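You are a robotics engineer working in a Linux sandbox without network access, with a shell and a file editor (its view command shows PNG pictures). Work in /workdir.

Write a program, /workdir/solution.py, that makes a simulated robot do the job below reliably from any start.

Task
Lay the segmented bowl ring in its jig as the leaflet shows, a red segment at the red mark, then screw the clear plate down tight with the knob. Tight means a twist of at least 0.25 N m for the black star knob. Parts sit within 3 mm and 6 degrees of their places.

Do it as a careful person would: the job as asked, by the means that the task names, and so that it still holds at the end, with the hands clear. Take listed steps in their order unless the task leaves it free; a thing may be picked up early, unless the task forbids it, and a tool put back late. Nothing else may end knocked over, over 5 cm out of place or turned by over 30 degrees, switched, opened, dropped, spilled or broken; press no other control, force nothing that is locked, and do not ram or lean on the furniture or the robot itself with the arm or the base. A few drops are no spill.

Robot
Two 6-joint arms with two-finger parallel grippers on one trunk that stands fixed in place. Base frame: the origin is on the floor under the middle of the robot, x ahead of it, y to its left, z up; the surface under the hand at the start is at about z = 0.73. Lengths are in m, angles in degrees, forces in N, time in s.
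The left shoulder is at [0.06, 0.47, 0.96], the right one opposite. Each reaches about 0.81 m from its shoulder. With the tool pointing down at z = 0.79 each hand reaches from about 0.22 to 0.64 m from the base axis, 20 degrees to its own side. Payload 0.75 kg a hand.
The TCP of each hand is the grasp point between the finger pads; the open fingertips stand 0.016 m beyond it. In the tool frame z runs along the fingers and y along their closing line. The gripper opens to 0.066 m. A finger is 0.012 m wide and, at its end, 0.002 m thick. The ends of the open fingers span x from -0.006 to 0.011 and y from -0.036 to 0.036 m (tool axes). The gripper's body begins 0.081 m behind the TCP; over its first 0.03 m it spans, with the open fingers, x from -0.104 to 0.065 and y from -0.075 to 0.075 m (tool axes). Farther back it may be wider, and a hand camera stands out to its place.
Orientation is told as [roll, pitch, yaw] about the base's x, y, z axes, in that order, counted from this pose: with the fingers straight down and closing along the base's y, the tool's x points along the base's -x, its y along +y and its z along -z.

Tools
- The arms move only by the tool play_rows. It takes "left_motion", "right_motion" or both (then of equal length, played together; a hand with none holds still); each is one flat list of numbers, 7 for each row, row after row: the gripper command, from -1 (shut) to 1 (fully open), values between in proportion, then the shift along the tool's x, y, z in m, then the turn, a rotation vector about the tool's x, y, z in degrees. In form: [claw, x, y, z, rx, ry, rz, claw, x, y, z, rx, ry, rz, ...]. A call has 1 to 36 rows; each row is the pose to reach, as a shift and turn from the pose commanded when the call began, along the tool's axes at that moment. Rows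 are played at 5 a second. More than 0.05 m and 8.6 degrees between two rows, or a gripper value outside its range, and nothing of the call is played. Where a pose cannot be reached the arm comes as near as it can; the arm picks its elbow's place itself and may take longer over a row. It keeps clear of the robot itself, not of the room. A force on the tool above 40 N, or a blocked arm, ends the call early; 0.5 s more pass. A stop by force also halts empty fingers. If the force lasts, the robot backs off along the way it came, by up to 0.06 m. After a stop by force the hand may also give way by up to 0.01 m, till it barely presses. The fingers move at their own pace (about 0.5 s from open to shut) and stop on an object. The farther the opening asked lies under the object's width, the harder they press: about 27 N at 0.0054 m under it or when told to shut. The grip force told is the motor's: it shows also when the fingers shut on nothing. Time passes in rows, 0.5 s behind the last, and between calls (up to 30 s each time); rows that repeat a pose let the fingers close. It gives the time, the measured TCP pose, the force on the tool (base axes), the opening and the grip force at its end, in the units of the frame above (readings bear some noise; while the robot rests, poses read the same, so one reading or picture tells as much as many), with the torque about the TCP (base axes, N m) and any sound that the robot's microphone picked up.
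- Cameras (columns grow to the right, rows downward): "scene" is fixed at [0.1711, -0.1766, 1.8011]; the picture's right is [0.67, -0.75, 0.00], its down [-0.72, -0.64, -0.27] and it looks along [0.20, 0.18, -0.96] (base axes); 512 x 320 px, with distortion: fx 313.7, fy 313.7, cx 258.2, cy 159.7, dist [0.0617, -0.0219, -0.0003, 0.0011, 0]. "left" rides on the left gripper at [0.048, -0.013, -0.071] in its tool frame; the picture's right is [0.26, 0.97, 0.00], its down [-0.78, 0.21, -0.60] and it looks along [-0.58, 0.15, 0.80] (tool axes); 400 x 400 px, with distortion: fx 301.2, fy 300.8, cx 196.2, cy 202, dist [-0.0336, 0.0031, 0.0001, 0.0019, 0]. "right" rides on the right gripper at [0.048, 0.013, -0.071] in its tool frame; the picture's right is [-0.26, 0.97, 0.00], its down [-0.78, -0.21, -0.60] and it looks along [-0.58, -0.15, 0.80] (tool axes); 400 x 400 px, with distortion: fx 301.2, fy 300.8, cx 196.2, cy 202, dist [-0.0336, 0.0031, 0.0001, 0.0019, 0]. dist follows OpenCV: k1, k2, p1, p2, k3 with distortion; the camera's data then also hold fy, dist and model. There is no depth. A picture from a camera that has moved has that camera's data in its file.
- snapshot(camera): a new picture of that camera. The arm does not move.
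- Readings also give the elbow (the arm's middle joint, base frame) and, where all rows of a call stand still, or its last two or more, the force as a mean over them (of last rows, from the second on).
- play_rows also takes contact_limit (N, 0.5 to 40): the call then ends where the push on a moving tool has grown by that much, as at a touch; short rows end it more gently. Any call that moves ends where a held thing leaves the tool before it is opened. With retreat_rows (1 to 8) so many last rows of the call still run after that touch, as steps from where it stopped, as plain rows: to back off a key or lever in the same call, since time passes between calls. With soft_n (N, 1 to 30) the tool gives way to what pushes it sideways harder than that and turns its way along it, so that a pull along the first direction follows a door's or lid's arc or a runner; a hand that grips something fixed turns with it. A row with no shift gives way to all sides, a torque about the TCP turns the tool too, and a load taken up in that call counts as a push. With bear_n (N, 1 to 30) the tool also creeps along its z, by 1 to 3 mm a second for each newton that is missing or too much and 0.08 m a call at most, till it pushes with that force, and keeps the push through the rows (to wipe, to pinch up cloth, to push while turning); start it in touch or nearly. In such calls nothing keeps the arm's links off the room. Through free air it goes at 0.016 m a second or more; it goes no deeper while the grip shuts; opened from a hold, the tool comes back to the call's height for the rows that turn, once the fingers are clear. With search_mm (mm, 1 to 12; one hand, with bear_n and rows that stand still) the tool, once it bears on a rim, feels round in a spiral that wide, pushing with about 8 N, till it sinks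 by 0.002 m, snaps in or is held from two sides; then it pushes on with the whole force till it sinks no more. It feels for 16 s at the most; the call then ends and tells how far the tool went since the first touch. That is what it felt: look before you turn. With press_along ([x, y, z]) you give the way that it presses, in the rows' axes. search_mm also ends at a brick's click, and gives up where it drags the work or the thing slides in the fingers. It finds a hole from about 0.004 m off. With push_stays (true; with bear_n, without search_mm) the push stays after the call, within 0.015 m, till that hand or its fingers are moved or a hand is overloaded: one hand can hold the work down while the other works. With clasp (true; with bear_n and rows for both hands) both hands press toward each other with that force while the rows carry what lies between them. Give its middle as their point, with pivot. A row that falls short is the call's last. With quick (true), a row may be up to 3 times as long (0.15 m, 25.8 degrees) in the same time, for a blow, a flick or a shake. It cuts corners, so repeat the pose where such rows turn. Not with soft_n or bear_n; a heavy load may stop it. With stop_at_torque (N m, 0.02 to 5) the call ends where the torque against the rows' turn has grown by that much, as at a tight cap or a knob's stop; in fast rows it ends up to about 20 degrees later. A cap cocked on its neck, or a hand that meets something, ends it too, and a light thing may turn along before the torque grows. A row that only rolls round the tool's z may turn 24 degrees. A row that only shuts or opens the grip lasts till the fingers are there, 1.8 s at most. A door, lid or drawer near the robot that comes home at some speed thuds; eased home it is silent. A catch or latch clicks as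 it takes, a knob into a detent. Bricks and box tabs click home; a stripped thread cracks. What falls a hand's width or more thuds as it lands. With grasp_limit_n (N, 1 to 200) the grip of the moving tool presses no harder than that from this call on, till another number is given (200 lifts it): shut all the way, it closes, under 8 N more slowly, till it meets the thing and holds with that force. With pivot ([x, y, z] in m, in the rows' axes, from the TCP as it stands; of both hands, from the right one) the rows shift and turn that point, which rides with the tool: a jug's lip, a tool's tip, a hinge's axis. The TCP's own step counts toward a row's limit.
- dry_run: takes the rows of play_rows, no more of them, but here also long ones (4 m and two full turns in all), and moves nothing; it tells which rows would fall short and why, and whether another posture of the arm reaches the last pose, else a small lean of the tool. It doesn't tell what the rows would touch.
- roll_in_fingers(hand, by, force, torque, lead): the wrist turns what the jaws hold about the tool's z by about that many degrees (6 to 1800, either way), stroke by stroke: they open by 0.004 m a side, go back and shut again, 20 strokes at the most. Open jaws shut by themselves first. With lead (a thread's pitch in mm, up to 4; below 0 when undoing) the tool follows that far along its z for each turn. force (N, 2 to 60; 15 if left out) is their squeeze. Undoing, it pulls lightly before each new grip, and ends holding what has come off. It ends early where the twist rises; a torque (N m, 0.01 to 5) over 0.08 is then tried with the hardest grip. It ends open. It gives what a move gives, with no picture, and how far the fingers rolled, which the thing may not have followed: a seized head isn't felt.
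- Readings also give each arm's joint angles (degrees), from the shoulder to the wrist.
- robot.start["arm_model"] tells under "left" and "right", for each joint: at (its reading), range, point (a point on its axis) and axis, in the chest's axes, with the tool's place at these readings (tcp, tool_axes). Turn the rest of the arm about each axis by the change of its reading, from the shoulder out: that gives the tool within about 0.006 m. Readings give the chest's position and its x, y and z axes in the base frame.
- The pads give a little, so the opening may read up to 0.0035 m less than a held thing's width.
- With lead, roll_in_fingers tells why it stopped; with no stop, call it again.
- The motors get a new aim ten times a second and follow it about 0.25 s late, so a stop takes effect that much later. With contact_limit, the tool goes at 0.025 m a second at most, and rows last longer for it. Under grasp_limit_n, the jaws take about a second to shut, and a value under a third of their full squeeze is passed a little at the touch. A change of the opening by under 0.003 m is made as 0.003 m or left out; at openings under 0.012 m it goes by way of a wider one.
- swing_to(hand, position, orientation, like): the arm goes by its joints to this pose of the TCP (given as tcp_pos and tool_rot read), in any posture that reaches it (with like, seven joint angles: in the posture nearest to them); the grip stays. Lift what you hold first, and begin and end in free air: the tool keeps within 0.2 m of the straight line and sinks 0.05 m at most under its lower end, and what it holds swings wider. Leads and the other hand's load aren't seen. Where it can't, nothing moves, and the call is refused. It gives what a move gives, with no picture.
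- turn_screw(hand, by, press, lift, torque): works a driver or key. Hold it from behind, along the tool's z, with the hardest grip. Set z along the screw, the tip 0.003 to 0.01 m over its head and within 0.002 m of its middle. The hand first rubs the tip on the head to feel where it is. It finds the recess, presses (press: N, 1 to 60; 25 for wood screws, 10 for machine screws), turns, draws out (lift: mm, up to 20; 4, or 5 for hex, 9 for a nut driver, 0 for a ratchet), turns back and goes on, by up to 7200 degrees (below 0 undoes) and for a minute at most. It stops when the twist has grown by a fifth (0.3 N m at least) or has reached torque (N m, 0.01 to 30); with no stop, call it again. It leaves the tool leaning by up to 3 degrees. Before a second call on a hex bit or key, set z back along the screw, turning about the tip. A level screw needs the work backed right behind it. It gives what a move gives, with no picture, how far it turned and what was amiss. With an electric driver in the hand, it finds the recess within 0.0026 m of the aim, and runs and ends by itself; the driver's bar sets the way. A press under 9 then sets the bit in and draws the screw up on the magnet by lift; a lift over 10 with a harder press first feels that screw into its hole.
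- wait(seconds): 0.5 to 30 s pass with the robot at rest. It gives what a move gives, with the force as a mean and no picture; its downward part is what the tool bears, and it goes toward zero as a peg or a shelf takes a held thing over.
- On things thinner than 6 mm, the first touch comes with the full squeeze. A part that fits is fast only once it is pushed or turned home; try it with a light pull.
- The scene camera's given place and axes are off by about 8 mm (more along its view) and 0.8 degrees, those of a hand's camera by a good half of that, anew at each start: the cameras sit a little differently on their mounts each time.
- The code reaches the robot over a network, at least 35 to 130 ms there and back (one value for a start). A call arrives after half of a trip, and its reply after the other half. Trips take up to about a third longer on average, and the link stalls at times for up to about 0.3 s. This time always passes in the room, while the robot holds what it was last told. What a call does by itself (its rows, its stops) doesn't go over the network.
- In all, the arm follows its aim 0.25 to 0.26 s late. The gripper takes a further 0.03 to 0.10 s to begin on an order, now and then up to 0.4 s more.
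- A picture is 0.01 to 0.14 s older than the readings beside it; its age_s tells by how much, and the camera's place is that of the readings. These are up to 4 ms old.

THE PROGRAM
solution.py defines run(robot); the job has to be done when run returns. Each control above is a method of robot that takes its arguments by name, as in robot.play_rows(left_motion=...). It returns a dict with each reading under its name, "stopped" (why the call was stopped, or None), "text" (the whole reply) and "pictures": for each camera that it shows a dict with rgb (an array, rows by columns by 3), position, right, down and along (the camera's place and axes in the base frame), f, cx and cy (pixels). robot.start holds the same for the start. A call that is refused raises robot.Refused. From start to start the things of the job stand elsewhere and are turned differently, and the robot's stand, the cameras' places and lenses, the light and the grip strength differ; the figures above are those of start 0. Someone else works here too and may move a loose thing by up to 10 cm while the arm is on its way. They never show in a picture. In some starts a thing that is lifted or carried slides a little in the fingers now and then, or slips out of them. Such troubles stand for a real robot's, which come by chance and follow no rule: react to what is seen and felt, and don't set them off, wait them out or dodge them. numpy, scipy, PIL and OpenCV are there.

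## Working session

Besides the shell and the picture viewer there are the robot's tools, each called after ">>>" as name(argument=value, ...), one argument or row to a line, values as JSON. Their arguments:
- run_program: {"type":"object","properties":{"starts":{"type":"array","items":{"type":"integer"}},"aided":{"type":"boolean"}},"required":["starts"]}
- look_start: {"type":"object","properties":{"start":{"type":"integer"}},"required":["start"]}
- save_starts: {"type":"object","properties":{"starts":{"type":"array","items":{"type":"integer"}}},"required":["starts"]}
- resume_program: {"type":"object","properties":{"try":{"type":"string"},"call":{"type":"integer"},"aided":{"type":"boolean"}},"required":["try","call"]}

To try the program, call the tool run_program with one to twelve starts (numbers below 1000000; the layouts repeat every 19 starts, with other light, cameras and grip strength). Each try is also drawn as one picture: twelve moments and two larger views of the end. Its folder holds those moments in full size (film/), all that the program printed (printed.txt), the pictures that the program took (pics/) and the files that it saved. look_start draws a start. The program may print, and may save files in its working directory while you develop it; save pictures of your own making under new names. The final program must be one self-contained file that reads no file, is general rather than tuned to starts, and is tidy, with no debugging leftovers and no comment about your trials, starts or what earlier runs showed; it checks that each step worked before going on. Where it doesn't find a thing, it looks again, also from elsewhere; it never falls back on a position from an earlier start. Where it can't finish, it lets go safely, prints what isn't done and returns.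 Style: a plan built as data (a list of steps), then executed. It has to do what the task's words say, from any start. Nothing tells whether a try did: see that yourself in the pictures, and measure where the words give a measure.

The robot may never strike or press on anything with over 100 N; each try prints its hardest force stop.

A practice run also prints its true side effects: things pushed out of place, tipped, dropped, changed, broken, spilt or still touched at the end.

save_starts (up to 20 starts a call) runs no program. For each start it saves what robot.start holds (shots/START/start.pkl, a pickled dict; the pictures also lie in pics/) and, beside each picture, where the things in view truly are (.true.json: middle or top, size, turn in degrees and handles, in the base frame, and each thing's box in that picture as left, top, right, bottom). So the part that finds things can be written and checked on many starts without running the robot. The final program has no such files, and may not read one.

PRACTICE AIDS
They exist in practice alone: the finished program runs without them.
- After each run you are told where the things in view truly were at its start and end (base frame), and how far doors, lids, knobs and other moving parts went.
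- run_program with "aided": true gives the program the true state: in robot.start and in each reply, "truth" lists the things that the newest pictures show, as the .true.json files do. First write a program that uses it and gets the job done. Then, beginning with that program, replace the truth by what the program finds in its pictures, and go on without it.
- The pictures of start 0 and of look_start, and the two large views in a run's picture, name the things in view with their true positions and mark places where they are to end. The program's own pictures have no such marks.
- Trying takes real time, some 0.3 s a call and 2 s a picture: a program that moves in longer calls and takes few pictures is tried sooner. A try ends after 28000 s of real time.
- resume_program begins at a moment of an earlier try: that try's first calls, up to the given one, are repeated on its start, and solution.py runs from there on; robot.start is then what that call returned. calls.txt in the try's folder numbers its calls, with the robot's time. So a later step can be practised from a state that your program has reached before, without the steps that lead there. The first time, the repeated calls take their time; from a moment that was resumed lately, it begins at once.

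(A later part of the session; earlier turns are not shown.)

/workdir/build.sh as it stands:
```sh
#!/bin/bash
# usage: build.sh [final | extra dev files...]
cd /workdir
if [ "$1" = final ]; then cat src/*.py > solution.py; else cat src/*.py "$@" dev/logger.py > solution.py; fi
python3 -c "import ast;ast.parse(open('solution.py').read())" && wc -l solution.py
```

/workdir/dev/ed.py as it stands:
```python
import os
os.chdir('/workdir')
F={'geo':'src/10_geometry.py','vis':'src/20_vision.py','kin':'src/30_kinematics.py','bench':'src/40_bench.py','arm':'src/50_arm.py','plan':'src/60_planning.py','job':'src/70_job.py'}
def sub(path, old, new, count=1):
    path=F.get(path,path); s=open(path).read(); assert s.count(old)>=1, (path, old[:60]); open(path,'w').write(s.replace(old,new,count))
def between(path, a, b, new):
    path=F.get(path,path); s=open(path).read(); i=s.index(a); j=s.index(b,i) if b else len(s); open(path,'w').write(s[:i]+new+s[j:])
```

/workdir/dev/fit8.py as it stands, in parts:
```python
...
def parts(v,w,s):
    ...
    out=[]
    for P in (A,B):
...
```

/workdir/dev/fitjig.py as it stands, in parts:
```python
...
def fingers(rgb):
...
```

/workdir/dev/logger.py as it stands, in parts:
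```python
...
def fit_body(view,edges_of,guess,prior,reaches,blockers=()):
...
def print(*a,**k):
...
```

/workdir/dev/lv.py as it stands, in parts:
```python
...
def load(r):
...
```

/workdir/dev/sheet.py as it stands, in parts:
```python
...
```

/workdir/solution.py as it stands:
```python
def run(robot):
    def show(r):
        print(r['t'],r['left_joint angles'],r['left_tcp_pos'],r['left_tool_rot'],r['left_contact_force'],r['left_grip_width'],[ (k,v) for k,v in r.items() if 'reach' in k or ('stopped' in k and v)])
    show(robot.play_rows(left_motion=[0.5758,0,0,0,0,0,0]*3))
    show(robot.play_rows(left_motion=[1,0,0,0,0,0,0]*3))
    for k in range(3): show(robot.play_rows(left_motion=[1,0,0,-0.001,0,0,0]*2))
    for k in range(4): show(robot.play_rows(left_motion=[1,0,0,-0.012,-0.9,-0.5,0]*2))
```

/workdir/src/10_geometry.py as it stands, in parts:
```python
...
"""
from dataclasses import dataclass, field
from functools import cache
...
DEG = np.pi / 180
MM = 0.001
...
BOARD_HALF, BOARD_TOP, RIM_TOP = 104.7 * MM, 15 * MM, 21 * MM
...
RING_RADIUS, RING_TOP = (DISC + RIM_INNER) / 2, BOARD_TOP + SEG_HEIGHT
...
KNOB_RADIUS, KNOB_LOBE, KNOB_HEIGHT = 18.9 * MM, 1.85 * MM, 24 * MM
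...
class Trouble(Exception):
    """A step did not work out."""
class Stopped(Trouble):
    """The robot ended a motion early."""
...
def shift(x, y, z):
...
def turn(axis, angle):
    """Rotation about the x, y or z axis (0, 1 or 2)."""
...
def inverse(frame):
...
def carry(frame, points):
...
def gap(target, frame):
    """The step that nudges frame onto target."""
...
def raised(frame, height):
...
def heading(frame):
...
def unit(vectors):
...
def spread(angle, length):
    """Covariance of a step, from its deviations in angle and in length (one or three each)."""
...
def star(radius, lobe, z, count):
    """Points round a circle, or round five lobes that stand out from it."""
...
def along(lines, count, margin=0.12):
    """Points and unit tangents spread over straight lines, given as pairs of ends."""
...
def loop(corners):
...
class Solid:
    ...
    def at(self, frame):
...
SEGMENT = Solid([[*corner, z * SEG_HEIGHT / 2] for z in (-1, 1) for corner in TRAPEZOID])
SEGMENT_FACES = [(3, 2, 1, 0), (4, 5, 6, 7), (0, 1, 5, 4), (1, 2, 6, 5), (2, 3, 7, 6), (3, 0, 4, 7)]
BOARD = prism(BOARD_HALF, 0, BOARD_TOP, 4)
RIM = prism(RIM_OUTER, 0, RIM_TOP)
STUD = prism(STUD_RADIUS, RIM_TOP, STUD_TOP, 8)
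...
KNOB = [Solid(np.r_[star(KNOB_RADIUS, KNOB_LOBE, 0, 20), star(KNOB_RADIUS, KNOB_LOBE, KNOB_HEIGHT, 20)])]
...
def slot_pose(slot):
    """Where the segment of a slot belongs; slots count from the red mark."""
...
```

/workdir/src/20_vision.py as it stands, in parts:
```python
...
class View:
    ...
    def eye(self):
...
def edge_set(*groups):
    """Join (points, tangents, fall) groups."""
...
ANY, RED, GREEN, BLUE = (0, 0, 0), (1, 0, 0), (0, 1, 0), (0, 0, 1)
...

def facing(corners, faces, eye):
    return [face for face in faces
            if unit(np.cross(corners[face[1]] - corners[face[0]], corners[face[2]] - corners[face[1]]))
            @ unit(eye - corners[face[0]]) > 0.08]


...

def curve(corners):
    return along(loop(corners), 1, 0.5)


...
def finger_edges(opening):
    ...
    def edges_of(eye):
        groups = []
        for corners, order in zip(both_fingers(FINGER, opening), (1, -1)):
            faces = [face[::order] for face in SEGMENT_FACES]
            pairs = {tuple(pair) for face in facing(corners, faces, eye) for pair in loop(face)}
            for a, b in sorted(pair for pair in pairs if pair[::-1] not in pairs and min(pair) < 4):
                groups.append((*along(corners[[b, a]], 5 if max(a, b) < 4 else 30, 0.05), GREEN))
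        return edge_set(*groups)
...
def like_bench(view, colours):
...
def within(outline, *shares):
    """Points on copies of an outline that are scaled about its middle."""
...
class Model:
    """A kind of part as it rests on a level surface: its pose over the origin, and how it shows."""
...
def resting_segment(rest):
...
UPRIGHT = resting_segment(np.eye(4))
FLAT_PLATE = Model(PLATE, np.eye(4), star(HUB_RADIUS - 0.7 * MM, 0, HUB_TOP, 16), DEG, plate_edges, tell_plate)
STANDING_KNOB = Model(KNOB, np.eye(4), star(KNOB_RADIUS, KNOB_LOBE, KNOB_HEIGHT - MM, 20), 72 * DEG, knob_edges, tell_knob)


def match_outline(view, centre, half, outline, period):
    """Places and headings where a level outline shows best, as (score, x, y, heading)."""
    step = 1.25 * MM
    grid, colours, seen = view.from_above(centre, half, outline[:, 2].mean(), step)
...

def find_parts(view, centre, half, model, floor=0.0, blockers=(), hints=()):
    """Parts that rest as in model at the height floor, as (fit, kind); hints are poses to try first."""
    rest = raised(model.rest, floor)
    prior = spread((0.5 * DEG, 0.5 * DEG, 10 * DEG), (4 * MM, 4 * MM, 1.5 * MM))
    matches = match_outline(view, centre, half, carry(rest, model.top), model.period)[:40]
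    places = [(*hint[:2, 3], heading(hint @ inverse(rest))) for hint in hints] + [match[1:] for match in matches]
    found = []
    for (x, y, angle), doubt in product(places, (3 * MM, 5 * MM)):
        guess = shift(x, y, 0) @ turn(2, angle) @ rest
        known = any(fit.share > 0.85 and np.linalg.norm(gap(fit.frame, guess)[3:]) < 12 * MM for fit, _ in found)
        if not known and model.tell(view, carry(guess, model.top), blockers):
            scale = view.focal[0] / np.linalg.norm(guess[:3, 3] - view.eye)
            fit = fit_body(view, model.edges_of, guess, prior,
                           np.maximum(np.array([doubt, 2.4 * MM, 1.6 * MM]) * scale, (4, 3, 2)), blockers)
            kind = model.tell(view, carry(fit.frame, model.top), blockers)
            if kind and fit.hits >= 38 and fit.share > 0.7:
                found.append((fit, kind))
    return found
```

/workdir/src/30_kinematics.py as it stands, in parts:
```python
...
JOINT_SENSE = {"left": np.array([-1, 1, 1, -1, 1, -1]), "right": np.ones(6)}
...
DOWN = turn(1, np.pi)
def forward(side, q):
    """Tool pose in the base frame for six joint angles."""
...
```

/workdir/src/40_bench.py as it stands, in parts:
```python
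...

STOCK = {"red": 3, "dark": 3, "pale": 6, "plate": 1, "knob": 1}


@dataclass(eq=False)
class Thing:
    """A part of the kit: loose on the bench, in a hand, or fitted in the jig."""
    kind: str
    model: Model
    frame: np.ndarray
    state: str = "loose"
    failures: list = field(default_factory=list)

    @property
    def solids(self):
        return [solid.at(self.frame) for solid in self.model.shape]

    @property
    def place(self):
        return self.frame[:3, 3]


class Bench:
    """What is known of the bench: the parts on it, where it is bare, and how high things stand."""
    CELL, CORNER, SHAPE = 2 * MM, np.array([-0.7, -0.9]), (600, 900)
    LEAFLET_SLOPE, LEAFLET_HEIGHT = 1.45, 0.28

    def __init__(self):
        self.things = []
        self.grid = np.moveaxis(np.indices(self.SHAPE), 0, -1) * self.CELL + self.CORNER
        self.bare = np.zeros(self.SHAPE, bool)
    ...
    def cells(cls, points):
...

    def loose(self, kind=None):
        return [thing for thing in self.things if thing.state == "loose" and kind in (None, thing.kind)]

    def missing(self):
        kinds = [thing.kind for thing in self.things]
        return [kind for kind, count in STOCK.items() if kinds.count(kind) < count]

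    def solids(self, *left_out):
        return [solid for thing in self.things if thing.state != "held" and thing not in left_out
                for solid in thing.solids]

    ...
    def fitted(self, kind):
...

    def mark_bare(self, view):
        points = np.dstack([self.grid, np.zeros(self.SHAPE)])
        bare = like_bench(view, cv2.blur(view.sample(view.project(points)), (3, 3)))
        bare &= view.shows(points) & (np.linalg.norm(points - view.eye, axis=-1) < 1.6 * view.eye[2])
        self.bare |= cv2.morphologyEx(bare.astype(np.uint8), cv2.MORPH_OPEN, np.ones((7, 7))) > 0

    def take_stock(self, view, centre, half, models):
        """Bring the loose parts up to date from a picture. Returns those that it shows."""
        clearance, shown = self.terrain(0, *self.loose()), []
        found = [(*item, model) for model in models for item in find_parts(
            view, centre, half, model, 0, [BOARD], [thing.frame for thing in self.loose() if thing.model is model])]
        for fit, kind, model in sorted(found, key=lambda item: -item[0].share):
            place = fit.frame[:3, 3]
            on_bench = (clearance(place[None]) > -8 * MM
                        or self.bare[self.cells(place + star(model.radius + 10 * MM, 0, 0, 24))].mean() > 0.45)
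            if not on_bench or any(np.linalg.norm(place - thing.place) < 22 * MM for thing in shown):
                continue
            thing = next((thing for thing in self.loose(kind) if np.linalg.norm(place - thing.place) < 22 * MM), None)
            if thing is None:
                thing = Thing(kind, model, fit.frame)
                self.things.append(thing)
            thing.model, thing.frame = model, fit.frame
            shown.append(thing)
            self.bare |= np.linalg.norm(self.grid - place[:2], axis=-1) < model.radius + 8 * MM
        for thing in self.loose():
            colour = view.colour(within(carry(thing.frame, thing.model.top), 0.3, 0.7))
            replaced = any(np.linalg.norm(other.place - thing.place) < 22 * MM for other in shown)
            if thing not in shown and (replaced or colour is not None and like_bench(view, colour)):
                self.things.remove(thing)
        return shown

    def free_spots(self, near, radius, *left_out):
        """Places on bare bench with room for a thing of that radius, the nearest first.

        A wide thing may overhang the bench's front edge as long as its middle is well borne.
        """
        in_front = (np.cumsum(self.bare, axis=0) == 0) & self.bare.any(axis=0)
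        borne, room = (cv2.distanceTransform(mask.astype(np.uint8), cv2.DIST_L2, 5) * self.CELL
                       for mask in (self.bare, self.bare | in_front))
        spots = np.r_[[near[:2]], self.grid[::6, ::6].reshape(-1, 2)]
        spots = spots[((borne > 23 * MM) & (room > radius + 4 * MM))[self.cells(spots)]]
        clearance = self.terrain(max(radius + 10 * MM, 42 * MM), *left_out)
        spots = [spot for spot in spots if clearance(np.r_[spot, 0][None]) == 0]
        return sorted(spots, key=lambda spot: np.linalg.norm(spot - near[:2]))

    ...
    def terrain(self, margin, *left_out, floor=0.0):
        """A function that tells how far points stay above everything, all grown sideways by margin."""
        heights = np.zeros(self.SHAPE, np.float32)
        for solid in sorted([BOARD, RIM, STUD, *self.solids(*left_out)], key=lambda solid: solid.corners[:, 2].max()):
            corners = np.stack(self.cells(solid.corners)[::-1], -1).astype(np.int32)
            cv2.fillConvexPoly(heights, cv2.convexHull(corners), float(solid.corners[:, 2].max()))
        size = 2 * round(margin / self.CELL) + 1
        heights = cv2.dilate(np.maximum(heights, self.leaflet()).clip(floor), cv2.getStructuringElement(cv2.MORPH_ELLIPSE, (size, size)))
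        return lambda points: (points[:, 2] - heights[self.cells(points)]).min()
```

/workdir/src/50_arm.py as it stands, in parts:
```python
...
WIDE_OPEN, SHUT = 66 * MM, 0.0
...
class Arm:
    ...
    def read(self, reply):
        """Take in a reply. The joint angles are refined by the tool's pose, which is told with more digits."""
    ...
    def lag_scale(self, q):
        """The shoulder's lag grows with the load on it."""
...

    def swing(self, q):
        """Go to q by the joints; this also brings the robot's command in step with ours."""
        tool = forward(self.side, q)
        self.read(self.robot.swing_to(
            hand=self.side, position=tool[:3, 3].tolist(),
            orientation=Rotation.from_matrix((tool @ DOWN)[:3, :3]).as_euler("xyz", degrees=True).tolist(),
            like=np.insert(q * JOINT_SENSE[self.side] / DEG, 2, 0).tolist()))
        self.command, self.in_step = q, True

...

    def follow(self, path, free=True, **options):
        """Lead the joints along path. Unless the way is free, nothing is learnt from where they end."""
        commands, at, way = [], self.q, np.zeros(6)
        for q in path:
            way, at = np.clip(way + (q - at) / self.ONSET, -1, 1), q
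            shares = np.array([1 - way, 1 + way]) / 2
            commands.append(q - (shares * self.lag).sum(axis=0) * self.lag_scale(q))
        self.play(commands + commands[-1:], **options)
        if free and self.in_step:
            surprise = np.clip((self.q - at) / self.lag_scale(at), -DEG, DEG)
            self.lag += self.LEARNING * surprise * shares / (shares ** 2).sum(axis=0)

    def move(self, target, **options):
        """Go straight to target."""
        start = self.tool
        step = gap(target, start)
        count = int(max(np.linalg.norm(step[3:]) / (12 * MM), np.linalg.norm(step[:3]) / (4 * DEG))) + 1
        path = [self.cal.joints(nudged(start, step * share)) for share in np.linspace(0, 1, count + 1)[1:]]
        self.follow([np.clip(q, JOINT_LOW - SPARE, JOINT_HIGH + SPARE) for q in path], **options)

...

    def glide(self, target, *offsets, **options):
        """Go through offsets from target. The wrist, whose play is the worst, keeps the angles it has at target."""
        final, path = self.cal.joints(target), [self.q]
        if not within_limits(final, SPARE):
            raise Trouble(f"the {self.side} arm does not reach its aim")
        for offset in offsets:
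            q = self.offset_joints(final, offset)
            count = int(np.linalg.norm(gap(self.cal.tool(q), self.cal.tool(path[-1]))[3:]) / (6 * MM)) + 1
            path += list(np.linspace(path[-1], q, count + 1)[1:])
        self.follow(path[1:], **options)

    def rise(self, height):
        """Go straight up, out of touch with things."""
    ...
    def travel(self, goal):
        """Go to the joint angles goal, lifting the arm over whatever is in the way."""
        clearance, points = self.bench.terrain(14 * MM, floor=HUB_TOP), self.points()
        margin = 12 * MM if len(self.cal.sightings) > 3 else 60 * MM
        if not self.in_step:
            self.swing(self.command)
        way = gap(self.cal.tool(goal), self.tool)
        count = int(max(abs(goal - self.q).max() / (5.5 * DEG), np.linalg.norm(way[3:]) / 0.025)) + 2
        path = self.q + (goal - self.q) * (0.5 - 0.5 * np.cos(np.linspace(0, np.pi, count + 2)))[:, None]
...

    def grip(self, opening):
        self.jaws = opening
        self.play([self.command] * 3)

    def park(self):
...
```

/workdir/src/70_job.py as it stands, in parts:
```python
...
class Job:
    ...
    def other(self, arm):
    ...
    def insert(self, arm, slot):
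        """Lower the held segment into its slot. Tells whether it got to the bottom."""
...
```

```bash
cd /workdir && cp -r src /tmp/src_ctx6 && mkdir -p old && cp -r src old/src_ctx6 && python3 - <<'EOF'
import sys; sys.path.insert(0,'dev')
from ed import *
sub('geo','from dataclasses import','from contextlib import suppress\nfrom dataclasses import')
between('arm','    def swing(self, q):','    def follow(self','''    def order(self, command, action, **arguments):
        """Have the robot make a motion that ends at the joint command."""
        try:
            self.read(action(**arguments))
        except self.robot.Refused as refusal:
            raise Trouble(f"a motion of the {self.side} arm was refused: {refusal}") from refusal
        self.command = command
        stop = self.reply["stopped"] or next((key for key in self.reply if "out of reach" in key or "would meet" in key), None)
        if stop:
            self.command, self.in_step = self.q - self.lag.mean(axis=0) * self.lag_scale(self.q), False
            raise Stopped(f"the {self.side} arm stopped: {stop}")

    def swing(self, q):
        """Go to q by the joints; this also brings the robot's command in step with ours."""
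        tool = forward(self.side, q)
        self.order(q, self.robot.swing_to, hand=self.side, position=tool[:3, 3].tolist(),
                   orientation=Rotation.from_matrix((tool @ DOWN)[:3, :3]).as_euler("xyz", degrees=True).tolist(),
                   like=np.insert(q * JOINT_SENSE[self.side] / DEG, 2, 0).tolist())
        self.in_step = True

    def play(self, commands):
        """Play joint commands as rows."""
        if not self.in_step:
            with suppress(Trouble):
                self.swing(self.command)
        queue, last = [], self.command
        for command in commands:
            step = abs(gap(forward(self.side, command), forward(self.side, last)))
            count = int(max(np.linalg.norm(step[:3]) / (7.5 * DEG), np.linalg.norm(step[3:]) / 0.043)) + 1
            queue += list(np.linspace(last, command, count + 1)[1:])
            last = command
        while queue:
            batch, queue = queue[:36], queue[36:]
            origin = inverse(forward(self.side, self.command))
            steps = [gap(origin @ forward(self.side, command), np.eye(4)) for command in batch]
            rows = [[2 * self.jaws / WIDE_OPEN - 1, *step[3:], *step[:3] / DEG] for step in steps]
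            self.order(batch[-1], self.robot.play_rows, **{self.side + "_motion": np.ravel(rows).tolist()})

''')
sub('arm','def follow(self, path, free=True, **options):','def follow(self, path, free=True):')
sub('arm','self.play(commands + commands[-1:], **options)','self.play(commands + commands[-1:])')
sub('arm','def move(self, target, **options):','def move(self, target, free=True):')
sub('arm','for q in path], **options)','for q in path], free)')
sub('arm','def glide(self, target, *offsets, **options):','def glide(self, target, *offsets, free=True):')
sub('arm','self.follow(path[1:], **options)','self.follow(path[1:], free)')
sub('arm','''        if not self.in_step:
            self.swing(self.command)
        way =''','''        way =''')
sub('arm','''        self.jaws = opening
        self.play([self.command] * 3)
''','''        """Open or shut the fingers. The arm may spring back as they let go, which stops the first order."""
        self.jaws = opening
        try:
            self.play([self.command] * 3)
        except Stopped:
            self.play([self.command] * 3)
''')
between('vis','def facing(corners','def curve(','''def facing(corners, face, eye):
    """The cosine between a face's normal and its line to the eye."""
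    a, b, c = corners[list(face[:3])]
    return unit(np.cross(b - a, c - b)) @ unit(eye - a)


def segment_edges(eye):
    """The outline, and the edges between faces that both show well."""
    cosines = {}
    for face in SEGMENT_FACES:
        for pair in loop(face):
            cosines.setdefault(tuple(sorted(pair)), []).append(facing(SEGMENT.corners, face, eye))
    pairs = [pair for pair, both in cosines.items() if min(both) < 0 < max(both) or min(both) > 0.12]
    return edge_set((*along(SEGMENT.corners[np.array(pairs)], 13), ANY))


''')
sub('vis','for face in facing(corners, faces, eye) for pair in loop(face)}','for face in faces if facing(corners, face, eye) > 0.08 for pair in loop(face)}')
sub('bench','''STOCK = {"red": 3, "dark": 3, "pale": 6, "plate": 1, "knob": 1}


''','')
between('bench','    def missing(self):','    def solids(self, *left','')
EOF
python3 dev/lv.py 026_start46 520 560 | cut -c1-200; python3 dev/resume.py 026_start46 536
```

```text
520 l stroke<screw_down<attempt<run          at [-3.8 -0.9 76.6] miss [ 0.1  0.   0.4 -0.7  0.2  4.6] 
520 PRINT twist -0.01 at 40 [-0.69  0.28 65.61] 61.0 0.0374
521 l stroke<screw_down<attempt<run          at [-3.8 -0.1 76.5] miss [ 0.1  0.1  0.4 -0.6  0.4  4.5] 
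521 PRINT twist -0.03 at 50 [-0.6   0.49 65.51] 61.0 0.0374
522 l stroke<screw_down<attempt<run          at [-3.8  0.7 76.5] miss [ 0.1  0.1  0.1 -0.5  0.7  4.5] 
522 PRINT twist 0.00 at 60 [-0.54  0.69 65.5 ] 61.0 0.0374
523 l stroke<screw_down<attempt<run          at [-3.6  1.3 76.5] miss [ 0.1  0.1  0.6 -0.3  0.7  4.5] 
523 PRINT twist 0.01 at 70 [-0.31  0.8  65.51] 61.0 0.0374
524 l stroke<screw_down<attempt<run          at [-3.4  1.9 76.2] miss [ 0.1  0.1  0.2 -0.3  0.8  4.2] 
524 PRINT twist 0.00 at 80 [-0.29  0.85 65.22] 61.0 0.0374
525 l stroke<screw_down<attempt<run          at [-3.   2.6 76.2] miss [ 0.1  0.1 -0.1 -0.2  1.   4.2] 
525 PRINT twist -0.04 at 90 [-0.19  0.98 65.22] 61.0 0.0374
526 l stroke<screw_down<attempt<run          at [-2.5  3.2 76.2] miss [0.1 0.1 0.2 0.  1.1 4.2] 
526 PRINT twist -0.02 at 100 [-0.01  1.09 65.22] 61.0 0.0374
527 l stroke<screw_down<attempt<run          at [-1.9  3.6 76.2] miss [0.  0.1 0.1 0.2 1.  4.2] 
527 PRINT twist -0.06 at 110 [ 0.19  1.05 65.22] 61.0 0.0374
528 l stroke<screw_down<attempt<run          at [-0.9  3.8 76.1] miss [ 0.  -0.   0.1  0.7  1.   4.1] 
528 PRINT twist -0.07 at 120 [ 0.72  0.96 65.12] 61.0 0.0374
529 l stroke<screw_down<attempt<run          at [-0.2  4.  76. ] miss [-0.  -0.2  0.2  0.9  0.9  4. ] 
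529 PRINT twist -0.02 at 130 [ 0.97  0.88 65.03] 61.0 0.0374
530 l stroke<screw_down<attempt<run          at [ 0.5  4.1 76. ] miss [ 0.  -0.1  0.1  1.   0.9  4. ] 
530 PRINT twist -0.02 at 140 [ 1.04  0.86 65.02] 61.0 0.0374
531 l stroke<screw_down<attempt<run          at [ 1.2  3.9 75.9] miss [ 0.  -0.2  0.5  1.2  0.6  3.9] 
531 PRINT twist -0.03 at 150 [ 1.3   0.63 64.93] 61.0 0.0374
532 l stroke<screw_down<attempt<run          at [ 1.8  3.8 75.9] miss [-0.1 -0.2  1.1  1.3  0.5  3.9] 
532 PRINT twist 0.19 at 160 [ 1.36  0.51 64.91] 61.0 0.0374
533 l stroke<screw_down<attempt<run          at [ 1.9  3.7 75.9] miss [-0.1 -0.2  1.6  1.2  0.4  3.9] 
533 PRINT twist 0.22 at 163 [ 1.28  0.42 64.93] 61.0 0.0374
534 l stroke<screw_down<attempt<run          at [ 2.2  3.6 75.9] miss [-0.1 -0.2  2.   1.3  0.4  3.9] 
534 PRINT twist 0.32 at 166 [ 1.4   0.38 64.92] 61.0 0.0374
535 l stroke<screw_down<attempt<run          at [ 2.3  3.5 75.8] miss [-0.1 -0.2  2.3  1.2  0.4  3.8] 
535 PRINT twist 0.38 at 169 [ 1.41  0.3  64.82] 61.0 0.0374
536 l stroke<screw_down<attempt<run          at [ 2.5  3.4 75.9] miss [-0.1 -0.2  2.5  1.2  0.4  3.9] 
536 PRINT twist 0.47 at 172 [ 1.4   0.27 64.92] 61.0 0.0374
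537 PRINT Trying again: the left arm stopped: left hand out of reach, approached as far as the arm can
538 l rise<recover<attempt<run               at [-4.8 10.  67.7] miss [  1.9   1.6  -0.3  -7.3   6.5 -48.5] 
538 PRINT screw left 0.0 215.99999999999994
539 CALL swing_to stopped (left hand): the force on the tool passed its limit at 49 N (the readings are from after the stop); the commanded pose is now the measured one
541 l travel<screw_down<attempt<run          at [-13.7  -2.   50.1] miss [  1.6   2.3  -1.6 -12.1   0.9 -53.9] 
542 l LOOK screw_down<attempt<run<run open 56.4
542   fit jig_edges sight_jig<screw_down<atte 36 0.95 d [-0.  -0.  -0.  -0.1 -0.3  0.1]
543 l glide<screw_down<attempt<run           at [-5.   1.5 52.8] miss [  1.2   0.9  -0.2  -3.3   4.3 -37.2] 
544 l glide<screw_down<attempt<run           at [-2.3 -1.6 55.8] miss [  0.1  -0.   -0.2  -0.6   1.2 -20.2] 
545 l glide<screw_down<attempt<run           at [-2.1 -2.  53.7] miss [ -0.2  -0.3  -0.1  -0.5   0.8 -18.3] 
547 l stroke<screw_down<attempt<run          at [-1.8 -1.2 54. ] miss [ -0.2  -0.2   1.4   0.3   1.3 -18. ] 
547 PRINT twist 0.32 at 10 [ 0.29  1.32 43.02] 61.0 0.0376
548 l stroke<screw_down<attempt<run          at [-1.9 -1.3 54.4] miss [ -0.2  -0.1   0.8   0.4   1.2 -17.6] 
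548 PRINT twist 0.20 at 13 [ 0.36  1.16 43.43] 61.0 0.0374
549 l stroke<screw_down<attempt<run          at [-2.6 -1.5 54.7] miss [ -0.1  -0.    0.6  -0.2   0.8 -17.3] 
549 PRINT twist 0.15 at 16 [-0.2   0.81 43.72] 61.0 0.0372
550 l stroke<screw_down<attempt<run          at [-3.1 -1.9 54.5] miss [ -0.2  -0.    0.   -0.6   0.3 -17.5] 
550 PRINT twist 0.04 at 19 [-0.55  0.27 43.51] 61.0 0.0367
551 l stroke<screw_down<attempt<run          at [-3.7 -1.9 54.4] miss [ -0.3   0.    2.   -0.9  -0.2 -17.6] 
551 PRINT twist 0.50 at 29 [-0.93 -0.17 43.4 ] 61.0 0.0367
553 l rise<screw_down<attempt<run            at [-9.   4.4 45.7] miss [  1.4   1.3   0.1  -5.6   6.2 -41.7] 
554 l rise<recover<withdraw<attempt          at [-11.2   5.   49.5] miss [  0.1   0.3   0.   -2.1   0.6 -36.2] 
555 l travel<park<withdraw<attempt           at [-11.3   5.   54.6] miss [  -7.1   -2.2   31.3  177.6 -418.6 -187.9] exc
555 PRINT Trying again: the left arm stopped: stopped in row 5 (left hand): the force on the tool passed its limit at 42 N (the readings are from after the stop); the commanded pose is now the measure
556 l rise<recover<attempt<run               at [-12.    4.4  56.4] miss [  1.6   1.5   0.6  -0.7  -0.7 -38.3] exc
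556 PRINT Trying again: the left arm stopped: stopped in row 5 (left hand): the force on the tool passed its limit at 40 N (the readings are from after the stop); the commanded pose is now the measure
557 l rise<recover<attempt<run               at [-13.1   2.3  66. ] miss [  0.7   1.1   0.4  -1.   -2.1 -30.4] exc
557 PRINT Trying again: the left arm stopped: stopped in row 6 (left hand): the force on the tool passed its limit at 40 N (the readings are from after the stop); the commanded pose is now the measure
558 l rise<recover<attempt<run               at [-14.3   3.3 111.3] miss [ 0.   0.  -0.  -1.2  1.   5.4] 
559 CALL swing_to None
560 l travel<park<withdraw<attempt           at [-191.5  424.5  252.7] miss [-0.  -1.3  0.2 -2.6  0.9 10.1] 
1661 solution.py
026_start46 call 536
```

>>> resume_program(
  try="026_start46",
  call=536,
)

```text
start 46: the program ran to its end; ended at 1256 s after 61 calls; force stops 2, the hardest at 48 N; side effects: none; picture: runs/032_start46/film.png
truly, at the start (base frame, m): red segment middle [0.43, 0.334, 0.741], turned -146.0 degrees; pale segment middle [0.333, -0.1, 0.741], turned 45.0 degrees; dark segment middle [0.276, 0.102, 0.741], turned -88.0 degrees; pale segment middle [0.32, -0.17, 0.741], turned 11.0 degrees; red segment middle [0.459, -0.178, 0.741], turned 8.0 degrees; pale segment middle [0.3, 0.463, 0.741], turned -53.0 degrees; dark segment middle [0.289, -0.025, 0.741], turned 123.0 degrees; pale segment middle [0.328, 0.353, 0.741], turned 85.0 degrees; red segment middle [0.301, -0.253, 0.741], turned 145.0 degrees; pale segment middle [0.342, 0.292, 0.741], turned 75.0 degrees; dark segment middle [0.451, -0.104, 0.741], turned 161.0 degrees; pale segment middle [0.392, 0.18, 0.741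], turned -40.0 degrees; clear press plate middle [0.568, 0.318, 0.742], turned -98.0 degrees; black star knob middle [0.517, -0.137, 0.742], turned -86.0 degrees; long pale square blank middle [0.65, 0.53, 1.288], turned -88.0 degrees; timber offcut middle [0.7, 0.29, 1.28], turned -94.0 degrees
truly, at the end (base frame, m): red segment middle [0.403, 0.051, 0.756], turned -90.0 degrees; pale segment middle [0.464, -0.012, 0.756], turned 0.0 degrees; dark segment middle [0.527, 0.05, 0.756], turned 90.0 degrees; pale segment middle [0.519, 0.019, 0.756], turned 60.0 degrees; red segment middle [0.496, 0.104, 0.756], turned 150.0 degrees; pale segment middle [0.412, 0.081, 0.756], turned -120.0 degrees; dark segment middle [0.434, -0.003, 0.756], turned -30.0 degrees; pale segment middle [0.519, 0.081, 0.756], turned 120.0 degrees; red segment middle [0.496, -0.003, 0.756], turned 30.0 degrees; pale segment middle [0.465, 0.112, 0.756], turned 180.0 degrees; dark segment middle [0.434, 0.104, 0.756], turned -150.0 degrees; pale segment middle [0.411, 0.02, 0.756], turned -60.0 degrees; clear press plate middle [0.464, 0.05, 0.779], turned 127.0 degrees; black star knob middle [0.466, 0.05, 0.803], turned 68.0 degrees; fittings block middle [0.365, 0.7, 0.74], turned -90.0 degrees; pale cross head middle [0.515, 0.645, 0.753], turned -12.0 degrees
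[545] Trying again: the left arm stopped: stopped in row 6 (left hand): the force on the tool passed its limit at 47 N (the readings are from after the stop); the commanded pose is now the measured one
[555] twist 0.55 at 30 [-6.35 -3.44 67.72] 67.7 0.0359
[555] Trying again: the knob jams before it is down
[564] twist 0.55 at 30 [-7.81 -4.56 66.6 ] 67.6 0.0357
[564] Trying again: the knob jams before it is down
[575] Trying again: the left arm stopped: stopped in row 5 (left hand): the force on the tool passed its limit at 48 N (the readings are from after the stop); the commanded pose is now the measured one
[585] twist 0.63 at 30 [-6.95 -4.13 66.7 ] 67.4 0.0365
[585] Trying again: the knob jams before it is down
[594] twist 0.59 at 30 [-7.95 -4.52 66.2 ] 67.3 0.0353
[594] Trying again: the knob jams before it is down
[594] Gave up (too many tries failed). Not done: screw the knob down tight
calls 597 t 1256.3 cpu 3
```

```bash
cd /workdir && cat > dev/e13.py <<'EOF'
def screw_down(self):
    arm=self.arms[1]
    arm.grip(52*MM); print(arm.in_step, arm.tool[:3,3]/MM)
    arm.rise(35*MM); print(arm.in_step, arm.tool[:3,3]/MM)
Job.screw_down=screw_down
PLAN=[(t,screw_down if f.__name__=='screw_down' else f,*a) for t,f,*a in PLAN]
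EOF
python3 dev/resume.py 026_start46 536 - dev/e13.py
```

```text
1667 solution.py
026_start46 call 536
```

>>> resume_program(
  try="026_start46",
  call=536,
)

```text
start 46: the program ran to its end; ended at 1162 s after 5 calls; force stops 0; side effects: none; picture: runs/033_start46/film.png
truly, at the start (base frame, m): red segment middle [0.43, 0.334, 0.741], turned -146.0 degrees; pale segment middle [0.333, -0.1, 0.741], turned 45.0 degrees; dark segment middle [0.276, 0.102, 0.741], turned -88.0 degrees; pale segment middle [0.32, -0.17, 0.741], turned 11.0 degrees; red segment middle [0.459, -0.178, 0.741], turned 8.0 degrees; pale segment middle [0.3, 0.463, 0.741], turned -53.0 degrees; dark segment middle [0.289, -0.025, 0.741], turned 123.0 degrees; pale segment middle [0.328, 0.353, 0.741], turned 85.0 degrees; red segment middle [0.301, -0.253, 0.741], turned 145.0 degrees; pale segment middle [0.342, 0.292, 0.741], turned 75.0 degrees; dark segment middle [0.451, -0.104, 0.741], turned 161.0 degrees; pale segment middle [0.392, 0.18, 0.741], turned -40.0 degrees; clear press plate middle [0.568, 0.318, 0.742], turned -98.0 degrees; black star knob middle [0.517, -0.137, 0.742], turned -86.0 degrees; long pale square blank middle [0.65, 0.53, 1.288], turned -88.0 degrees; timber offcut middle [0.7, 0.29, 1.28], turned -94.0 degrees
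truly, at the end (base frame, m): red segment middle [0.403, 0.051, 0.756], turned -90.0 degrees; pale segment middle [0.464, -0.012, 0.756], turned 0.0 degrees; dark segment middle [0.527, 0.05, 0.756], turned 90.0 degrees; pale segment middle [0.519, 0.019, 0.756], turned 60.0 degrees; red segment middle [0.496, 0.104, 0.756], turned 150.0 degrees; pale segment middle [0.412, 0.081, 0.756], turned -120.0 degrees; dark segment middle [0.434, -0.003, 0.756], turned -30.0 degrees; pale segment middle [0.519, 0.081, 0.756], turned 120.0 degrees; red segment middle [0.496, -0.003, 0.756], turned 30.0 degrees; pale segment middle [0.465, 0.112, 0.756], turned 180.0 degrees; dark segment middle [0.434, 0.104, 0.756], turned -150.0 degrees; pale segment middle [0.411, 0.02, 0.756], turned -60.0 degrees; clear press plate middle [0.464, 0.051, 0.779], turned 127.0 degrees; black star knob middle [0.466, 0.05, 0.803], turned 74.0 degrees; fittings block middle [0.365, 0.7, 0.74], turned -90.0 degrees; pale cross head middle [0.515, 0.645, 0.753], turned -12.0 degrees
[539] True [ 1.42  0.53 92.92]
[540] True [  0.09   1.6  124.71]
calls 541 t 1162.2 cpu 0
```

```bash
cd /workdir && cat dev/t16.py; cat > dev/t23.py <<'EOF'
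from lv import *
# per insertion: misses (slot frame: sideways, inward, up) at each glide
rows=[]
for d in sorted(glob.glob('../runs/'+sys.argv[1]+'*')):
    L=load(os.path.basename(d)); cur=[]; slot=None
    for e in L['log']:
        if e['kind']=='step' and e['name']=='lay': slot=e['args'][1]
        if e['kind']=='follow' and e['who'].startswith('travel<insert'): cur=[]; rows.append((d[-7:],slot,e['n'],cur))
        if e['kind']=='follow' and e['who'].startswith('glide<insert'): cur.append(slot_pose(slot)[:3,:3].T@e['miss'][3:]/MM)
for odd in (0,1):
    R=[r for r in rows if r[1]%2==odd and len(r[3])>1]
    for k in (0,1):
        A=np.array([r[3][k] for r in R]); print(odd,k,len(A),'mean',A.mean(0),'sd',A.std(0),'max',abs(A).max(0), 'p90',np.percentile(abs(A),90,axis=0))
for r in rows:
    if r[1]%2 and len(r[3])>1 and (len(r[3])>4 or r[3][1][2]>2): print(r[:3],*r[3])
EOF
python3 dev/t23.py 02[56]
```

```text
# insertion stats: per insert: slot arm tilt, residuals
from lv import *
import re
tot=wig=0
for d in sorted(sum((glob.glob(f'../runs/{r}*') for r in sys.argv[1:]),[])):
    L=load(os.path.basename(d)); o=[]; cur=None
    for e in L['log']:
        if e['kind']!='print': continue
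        t=e['text']; v=re.findall(r'-?\d+\.\d*',t[t.find('['):])
        if t.startswith('slot'): w=t.split(); cur=f"{e['n']}:s{w[1]}{w[2][0]}t{w[4]} {float(v[2]):.1f}"; o.append([cur]); tot+=1
        elif 'wiggled' in t: o[-1].append(f"{float(v[2]):.1f}")
        elif t.startswith(('in ','over')): o.append([t.split()[0]+'('+' '.join('%.1f'%float(x) for x in v[-3:])+')','']) 
        elif t.startswith('plate '): o.append(['plate z'+v[-1],''])
    wig+=sum(len(x)>1 and x[1]!='' for x in o)
    print(d[-7:],' | '.join('>'.join(y for y in x if y) for x in o if len(x)>1))
print(tot,wig)
0 0 133 mean [ 0.   0.  -0.4] sd [0.8 0.8 1.4] max [2.7 2.5 4.8] p90 [1.4 1.2 2.3]
0 1 133 mean [-0.   0.  -0.3] sd [0.8 0.7 1.3] max [2.3 2.6 5.8] p90 [1.2 1.1 1.9]
1 0 144 mean [-0.1  0.  -1. ] sd [1.  0.9 1.5] max [2.7 3.  5.8] p90 [1.7 1.4 2.8]
1 1 144 mean [-0.1  0.1  0. ] sd [0.9 1.  2.2] max [ 3.   4.4 11.5] p90 [1.4 1.3 2.3]
('start20', 1, 278) [-0.9  1.  -0.4] [-1.2  2.6  1.4] [-0.   2.7  1. ] [0.3 1.8 6.1] [0.1 1.9 6.1] [-1.1  0.1  1.5]
('start22', 7, 184) [ 2.   0.3 -3.1] [ 1.2  0.4 -1.3] [ 0.1 -1.2 -0.1] [-0.9 -1.   5.1] [-0.9 -0.3  4.5] [-0.5  0.2  0.9]
('start25', 7, 200) [ 0.3  1.7 -1.5] [ 0.9  0.8 -1.5] [-0.6 -1.   3.9] [-0.8 -0.5  4.6] [-0.5 -0.2  0.7]
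('start25', 5, 222) [ 0.6 -1.6  0.4] [-0.3  0.2  2.2] [-0.1  0.8 -0. ] [ 0.9 -0.3  3.8]
('start25', 3, 277) [-0.6  1.3 -0. ] [0.8 0.7 0.1] [-0.3  0.8  0.6] [1.3 2.6 6.5] [1.5 2.8 6.6] [0.8 0.3 4.9]
('start25', 1, 360) [-0.   0.8  0.4] [-0.1  0.2  1.5] [-0.4  1.1  1.3] [-0.2  1.2  8.1] [-0.4  1.2  8.2] [-0.4  1.3  8.3]
('start25', 1, 369) [-0.7 -0.  -0.1] [-0.9  0.7 -0.1] [0.3 1.2 0.4] [0.2 1.7 8.7] [0.1 1.6 8.8] [-0.9  0.7  8.1]
('start25', 1, 378) [-0.5 -0.9 -1.2] [-0.4 -0.1 -1. ] [ 0.1 -0.  -1.3] [0.2 0.3 7.6] [-0.1  0.4  7.9] [-0.3  0.4  7.5]
('start28', 11, 287) [-1.4  0.8  0.5] [-2.8  1.2 10.9] [-2.3 -4.3 10.8] [-1.  -0.   1.6]
('start30', 7, 196) [ 0.4  0.2 -2.8] [ 0.4  0.6 -0.2] [-0.  -0.6  0.4] [-1.6  0.5  5.7] [-2.6  0.4  6.1] [-2.1 -0.1  2.6]
('start30', 9, 242) [ 0.8 -0.6 -1.8] [ 0.5  0.8 -0.6] [-0.6 -0.6  0.1] [-0.8  0.8  5.1] [-1.  -0.   2.7]
('start30', 3, 278) [1.3 1.8 1.2] [ 3.   4.4 11.5] [ 3.8  0.2 11.3] [0.3 0.8 4.2] [1.6 0.4 3.7]
('start30', 1, 354) [-0.9  0.5  0.6] [-1.   0.7 -0.3] [ 0.1  0.2 -1.1] [0.3 0.4 7.4] [-0.1  0.2  7.2] [-0.5  0.4  7. ]
('start30', 1, 363) [-0.9  2.  -0.1] [-1.   1.3  2.6] [-0.4  0.8  2.1] [-0.3  2.5  8.5] [-0.1  3.8  8.2] [-0.3  3.7  8.3]
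('start30', 1, 372) [-1.8  1.5  2.7] [-0.9 -0.1  2.6] [-0.7  0.8  1.4] [-0.7  0.8  7.2] [-0.9  0.7  7.1] [-1.5  1.2  7.4]
('start32', 3, 276) [2.  0.9 1.5] [0.5 0.3 2.2] [1.  0.9 2.8] [0.3 0.3 3. ]
('start33', 3, 244) [-2.1  0.6 -1.8] [-0.2  2.2 -1. ] [-1.5  0.7 -1.7] [0.9 1.1 4.6] [-0.7 -0.4  1.3]
('start34', 1, 325) [-0.3  0.8  0.6] [-0.1  0.5 -0.6] [-0.1 -0.1  0.3] [-0.2  0.5  4.6] [-0.4  0.5  4.8] [-1.1  0.2  1.4]
('start39', 9, 218) [ 0.9 -1.  -3.7] [-0.4  0.8 -1. ] [ 1.1  0.7 -0.8] [1.1 0.9 4. ] [-0.2  0.3  1.4]
('start40', 7, 184) [-0.4  0.4 -1.2] [ 0.7  0.7 -0.6] [-0.6  0.7  0.2] [ 0.3 -1.2  6.3] [ 0.4 -0.5  3. ]
('start40', 1, 311) [-2.7 -0.7 -1.6] [-1.3  3.5 10.7] [1.1 2.7 9.4] [ 1.7  4.9 11.2] [ 1.8  4.8 11.2] [ 1.7  5.6 11.1]
('start40', 1, 320) [-1.5  0.4 -0.4] [-0.5  0.9  2.3] [1.9 1.4 2.7] [2.6 3.7 9.3] [2.5 4.  9.2] [2.6 4.3 9.1]
('start40', 1, 329) [0.7 0.2 0.9] [ 0.9 -0.6 -0.2] [1.5 1.5 0.3] [2.3 3.5 8.2] [2.4 3.9 8.2] [2.1 5.3 8.3]
('start42', 5, 204) [ 0.3 -0.2  0.1] [ 1.7 -0.5  2.9] [-0.2  1.1 -1.3] [-0.3 -0.4  1. ]
('start42', 9, 224) [ 0.8 -1.9 -2.2] [ 0.4 -1.4 -1.7] [ 0.1  1.1 -2.1] [0.5 1.2 4.3] [-0.2  0.5  1.4]
('start42', 11, 264) [-0.2 -0.2 -0. ] [-0.4  0.1  2.1] [-0.1  1.4  0.6] [0.2 1.1 4.2] [0.6 0.2 2.3]
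('start43', 9, 221) [ 0.2  0.3 -0.1] [-0.3  0.4 -0.2] [-0.4  0.5 -0.2] [-0.7  0.6  4.1] [-1.   0.8  4.5] [-1.4  0.5  0.6]
('start43', 3, 257) [-0.4  2.2  0.2] [ 1.3  0.1 -0.2] [ 1.1  0.9 -0.1] [0.6 0.1 4.8] [1.5 0.2 4.6] [-0.2  0.2  1.8]
('start44', 7, 194) [-0.8  0.5 -1.7] [-0.5 -2.7 10. ] [-1.   0.3  0.7] [ 0.6 -3.2  7.7] [-0.6 -2.9  5.9] [-0.6 -0.8  1.8]
('start44', 9, 250) [-2.5 -0.2  5.8] [-1.9 -2.1  6.1] [ 1.   1.2 -1.5] [-0.9 -1.9  6.3] [ 0.  -0.7  3.6]
('start44', 1, 344) [-0.4  1.6 -1.7] [-0.9  2.7  1.7] [-1.5  1.5  0.9] [-1.1  1.4  4.7] [-1.2  1.5  5. ] [-0.6  1.   4.3]
('start44', 1, 353) [-1.   1.4  1.6] [-1.3  0.7 -1. ] [-1.7  0.6 -1. ] [-0.9  1.   4.8] [-1.3  0.6  3.8] [-1.1  0.5  2.2]
('start45', 1, 334) [-1.2 -0.5 -3. ] [1.4 0.3 3.3] [-0.   1.2  2.9] [-0.7  0.4  2.7]
('start48', 11, 277) [-0.7 -0.4 -2.7] [-1.  -0.8 -1.4] [-0.5  0.3 -2.5] [-0.2  1.   4.2] [-0.6  0.6  0.6]
('start49', 1, 369) [-0.4  0.5 -1.1] [-0.6  0.   0.8] [-0.7 -0.4  0.5] [-1.3  1.2  5.3] [-1.1  2.3  6.4] [-1.5  1.8  5.8]
```

```bash
cd /workdir && python3 - <<'EOF'
import sys; sys.path.insert(0,'dev')
from ed import *
# ---------- vision
sub('vis','''STANDING_KNOB = Model(KNOB, np.eye(4), star(KNOB_RADIUS, KNOB_LOBE, KNOB_HEIGHT - MM, 20), 72 * DEG, knob_edges, tell_knob)
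''','''STANDING_KNOB = Model(KNOB, np.eye(4), star(KNOB_RADIUS, KNOB_LOBE, KNOB_HEIGHT - MM, 20), 72 * DEG, knob_edges, tell_knob)
MODELS = {"red": UPRIGHT, "dark": UPRIGHT, "pale": UPRIGHT, "plate": FLAT_PLATE, "knob": STANDING_KNOB}
TOPPLED = {UPRIGHT: [resting_segment(rest) for rest in
                     (turn(0, 90 * DEG), turn(0, -90 * DEG), turn(1, 90 * DEG) @ turn(2, -15 * DEG))]}
LEVEL, ASKEW = spread((0.5 * DEG, 0.5 * DEG, 10 * DEG), (4 * MM, 4 * MM, 1.5 * MM)), spread(10 * DEG, 8 * MM)
''')
between('vis','def find_parts(view',None,'''def likely_poses(view, centre, half, model, floor):
    """Poses, the likeliest first, in which a part may rest as in model at the height floor."""
    rest = raised(model.rest, floor)
    return [shift(x, y, 0) @ turn(2, angle) @ rest
            for _, x, y, angle in match_outline(view, centre, half, carry(rest, model.top), model.period)[:40]]


def find_parts(view, model, guesses, prior, blockers):
    """The parts that show near the guessed poses, as (fit, kind)."""
    found = []
    for guess, doubt in product(guesses, (3 * MM, 5 * MM)):
        known = any(fit.share > 0.85 and np.linalg.norm(gap(fit.frame, guess)[3:]) < 12 * MM for fit, _ in found)
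        if not known and model.tell(view, carry(guess, model.top), blockers):
            scale = view.focal[0] / np.linalg.norm(guess[:3, 3] - view.eye)
            fit = fit_body(view, model.edges_of, guess, prior,
                           np.maximum(np.array([doubt, 2.4 * MM, 1.6 * MM]) * scale, (4, 3, 2)), blockers)
            kind = model.tell(view, carry(fit.frame, model.top), blockers)
            if kind and fit.hits >= 38 and fit.share > 0.7:
                found.append((fit, kind))
    return found
''')
# ---------- bench
between('bench','@dataclass(eq=False)\nclass Thing','class Bench','''@dataclass(eq=False)
class Thing:
    """A part of the kit. It is loose (upright on the bench), astray (lying anyhow), lost, held or fitted."""
    kind: str
    frame: np.ndarray
    state: str
    failures: list = field(default_factory=list)

    @property
    def model(self):
        return MODELS[self.kind]

    @property
    def solids(self):
        return [solid.at(self.frame) for solid in self.model.shape]

    @property
    def place(self):
        return self.frame[:3, 3]

    def distance(self, other):
        return np.linalg.norm(self.place - other.place)


''')
between('bench','    def loose(self','    def mark_bare','''    def having(self, *states, kind=None):
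        return [thing for thing in self.things if thing.state in states and kind in (None, thing.kind)]

    def standing(self, *left_out):
        return [thing for thing in self.having("loose", "astray", "fitted") if thing not in left_out]

    def blockers(self, *left_out):
        """What hides the view; the plate's sheet does not."""
        return [thing.solids[-1] for thing in self.standing(*left_out)]

''')
between('bench','    def take_stock','    def free_spots','''    def upright_parts(self, view, centre, half, model):
        """(merit, thing) for what seems to stand upright on the bench."""
        known = [shift(*thing.place[:2], 0) @ turn(2, heading(thing.frame)) @ model.rest
                 for thing in self.having("loose") if thing.model is model]
        found = find_parts(view, model, known + likely_poses(view, centre, half, model, 0), LEVEL, [BOARD])
        return [(fit.share + 0.12, Thing(kind, fit.frame, "loose")) for fit, kind in found]

    def fallen_parts(self, view, centre, half, kind):
        """(merit, thing) for parts of a kind that seem to lie anyhow: on the bench, on the jig or on other parts."""
        model, found = MODELS[kind], []
        blockers = [BOARD, RIM, STUD, *(thing.solids[-1] for thing in self.having("fitted"))]
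        for rest in [model, *TOPPLED.get(model, [])]:
            known = [thing.frame for thing in self.having("astray", kind=kind)]
            guesses = [guess for floor in (0, RIM_TOP, RING_TOP) for guess in likely_poses(view, centre, half, rest, floor)]
            found += find_parts(view, rest, known + guesses, ASKEW, blockers)
        return [(fit.share, Thing(kind, fit.frame, "astray")) for fit, told in found if told == kind and fit.share > 0.8]

    def take_stock(self, view, centre, half, models, fallen=None):
        """Bring the parts up to date from a picture; those of the kind fallen may lie anyhow. Returns those shown."""
        found = [item for model in models for item in self.upright_parts(view, centre, half, model)]
        found += self.fallen_parts(view, centre, half, fallen) if fallen else []
        clearance, seen, shown = self.terrain(0, *self.having("loose", "astray")), [], []
        others = [thing for thing in self.having("astray") if thing.kind != fallen]
        for _, new in sorted(found, key=lambda item: -item[0]):
            around = self.bare[self.cells(new.place + star(new.model.radius + 10 * MM, 0, 0, 24))]
            in_the_open = clearance(new.place[None]) > -8 * MM or around.mean() > 0.45
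            if in_the_open and all(new.distance(other) > SAME_PLACE for other in seen + others):
                seen.append(new)
        for thing in self.having("loose", "astray"):
            colour = view.colour(within(carry(thing.frame, thing.model.top), 0.3, 0.7))
            if any(thing.distance(new) < SAME_PLACE for new in seen) or colour is not None and like_bench(view, colour):
                thing.state = "lost"
        for new in sorted(seen, key=lambda new: min(map(new.distance, self.having("lost")), default=0)):
            thing = min(self.having("lost", kind=new.kind), key=new.distance, default=new)
            thing.frame, thing.state = new.frame, new.state
            self.things += [new] if thing is new else []
            self.bare |= np.linalg.norm(self.grid - new.place[:2], axis=-1) < (new.model.radius + 8 * MM) * (new.state == "loose")
            shown.append(thing)
        return shown

''')
sub('bench','''@dataclass(eq=False)
class Thing''','''SAME_PLACE = 20 * MM


@dataclass(eq=False)
class Thing''')
sub('bench','''        for solid in sorted([BOARD, RIM, STUD, *self.solids(*left_out)], key=lambda solid: solid.corners[:, 2].max()):''',
'''        solids = [BOARD, RIM, STUD, *(solid for thing in self.standing(*left_out) for solid in thing.solids)]
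        for solid in sorted(solids, key=lambda solid: solid.corners[:, 2].max()):''')
EOF
grep -n "bench.loose\|bench.fitted\|\.solids(\|\.model" src/*.py | grep -v "^src/40"
```

```text
src/50_arm.py:79:        load = [carry(self.in_hand, cloud(solid.corners, 10 * MM)) for solid in self.thing.model.shape] if self.thing else []
src/60_planning.py:70:    return grasp in GRASPS[thing.model] and sum(alike) < 2 and can_grasp(arm, thing.frame, grasp, clearance)
src/60_planning.py:86:        takes = sorted(((arm, grasp) for arm, grasp in product(arms, GRASPS[thing.model])
src/60_planning.py:88:        for spot in bench.free_spots(thing.place, thing.model.radius, thing) if takes else []:
src/60_planning.py:89:            frames = {yaw: shift(*spot, 0) @ turn(2, yaw) @ thing.model.rest for yaw in yaws}
src/60_planning.py:92:            good = [yaw for yaw in yaws if any(abs(wrap(yaw - other, thing.model.period)) < DEG for other in good)]
src/60_planning.py:103:    model, clearance = arm.thing.model, bench.terrain(10 * MM)
src/70_job.py:88:            if self.bench.loose(kind):
src/70_job.py:91:        if not self.bench.loose(kind):
src/70_job.py:93:        return self.bench.loose(kind)
src/70_job.py:107:        if thing not in self.bench.take_stock(view, thing.place, 0.13, [thing.model]):
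src/70_job.py:111:        thing.frame = aligned(thing.frame, believed, thing.model.period)
src/70_job.py:143:            fit = fit_body(in_tool, arm.thing.model.edges_of, nudged(arm.in_hand, down * slid),
src/70_job.py:197:            blockers += [solid.at(arm.tool @ arm.in_hand) for solid in arm.thing.model.shape[-1:]]
src/70_job.py:338:        knob = self.bench.fitted("knob")[0]
```

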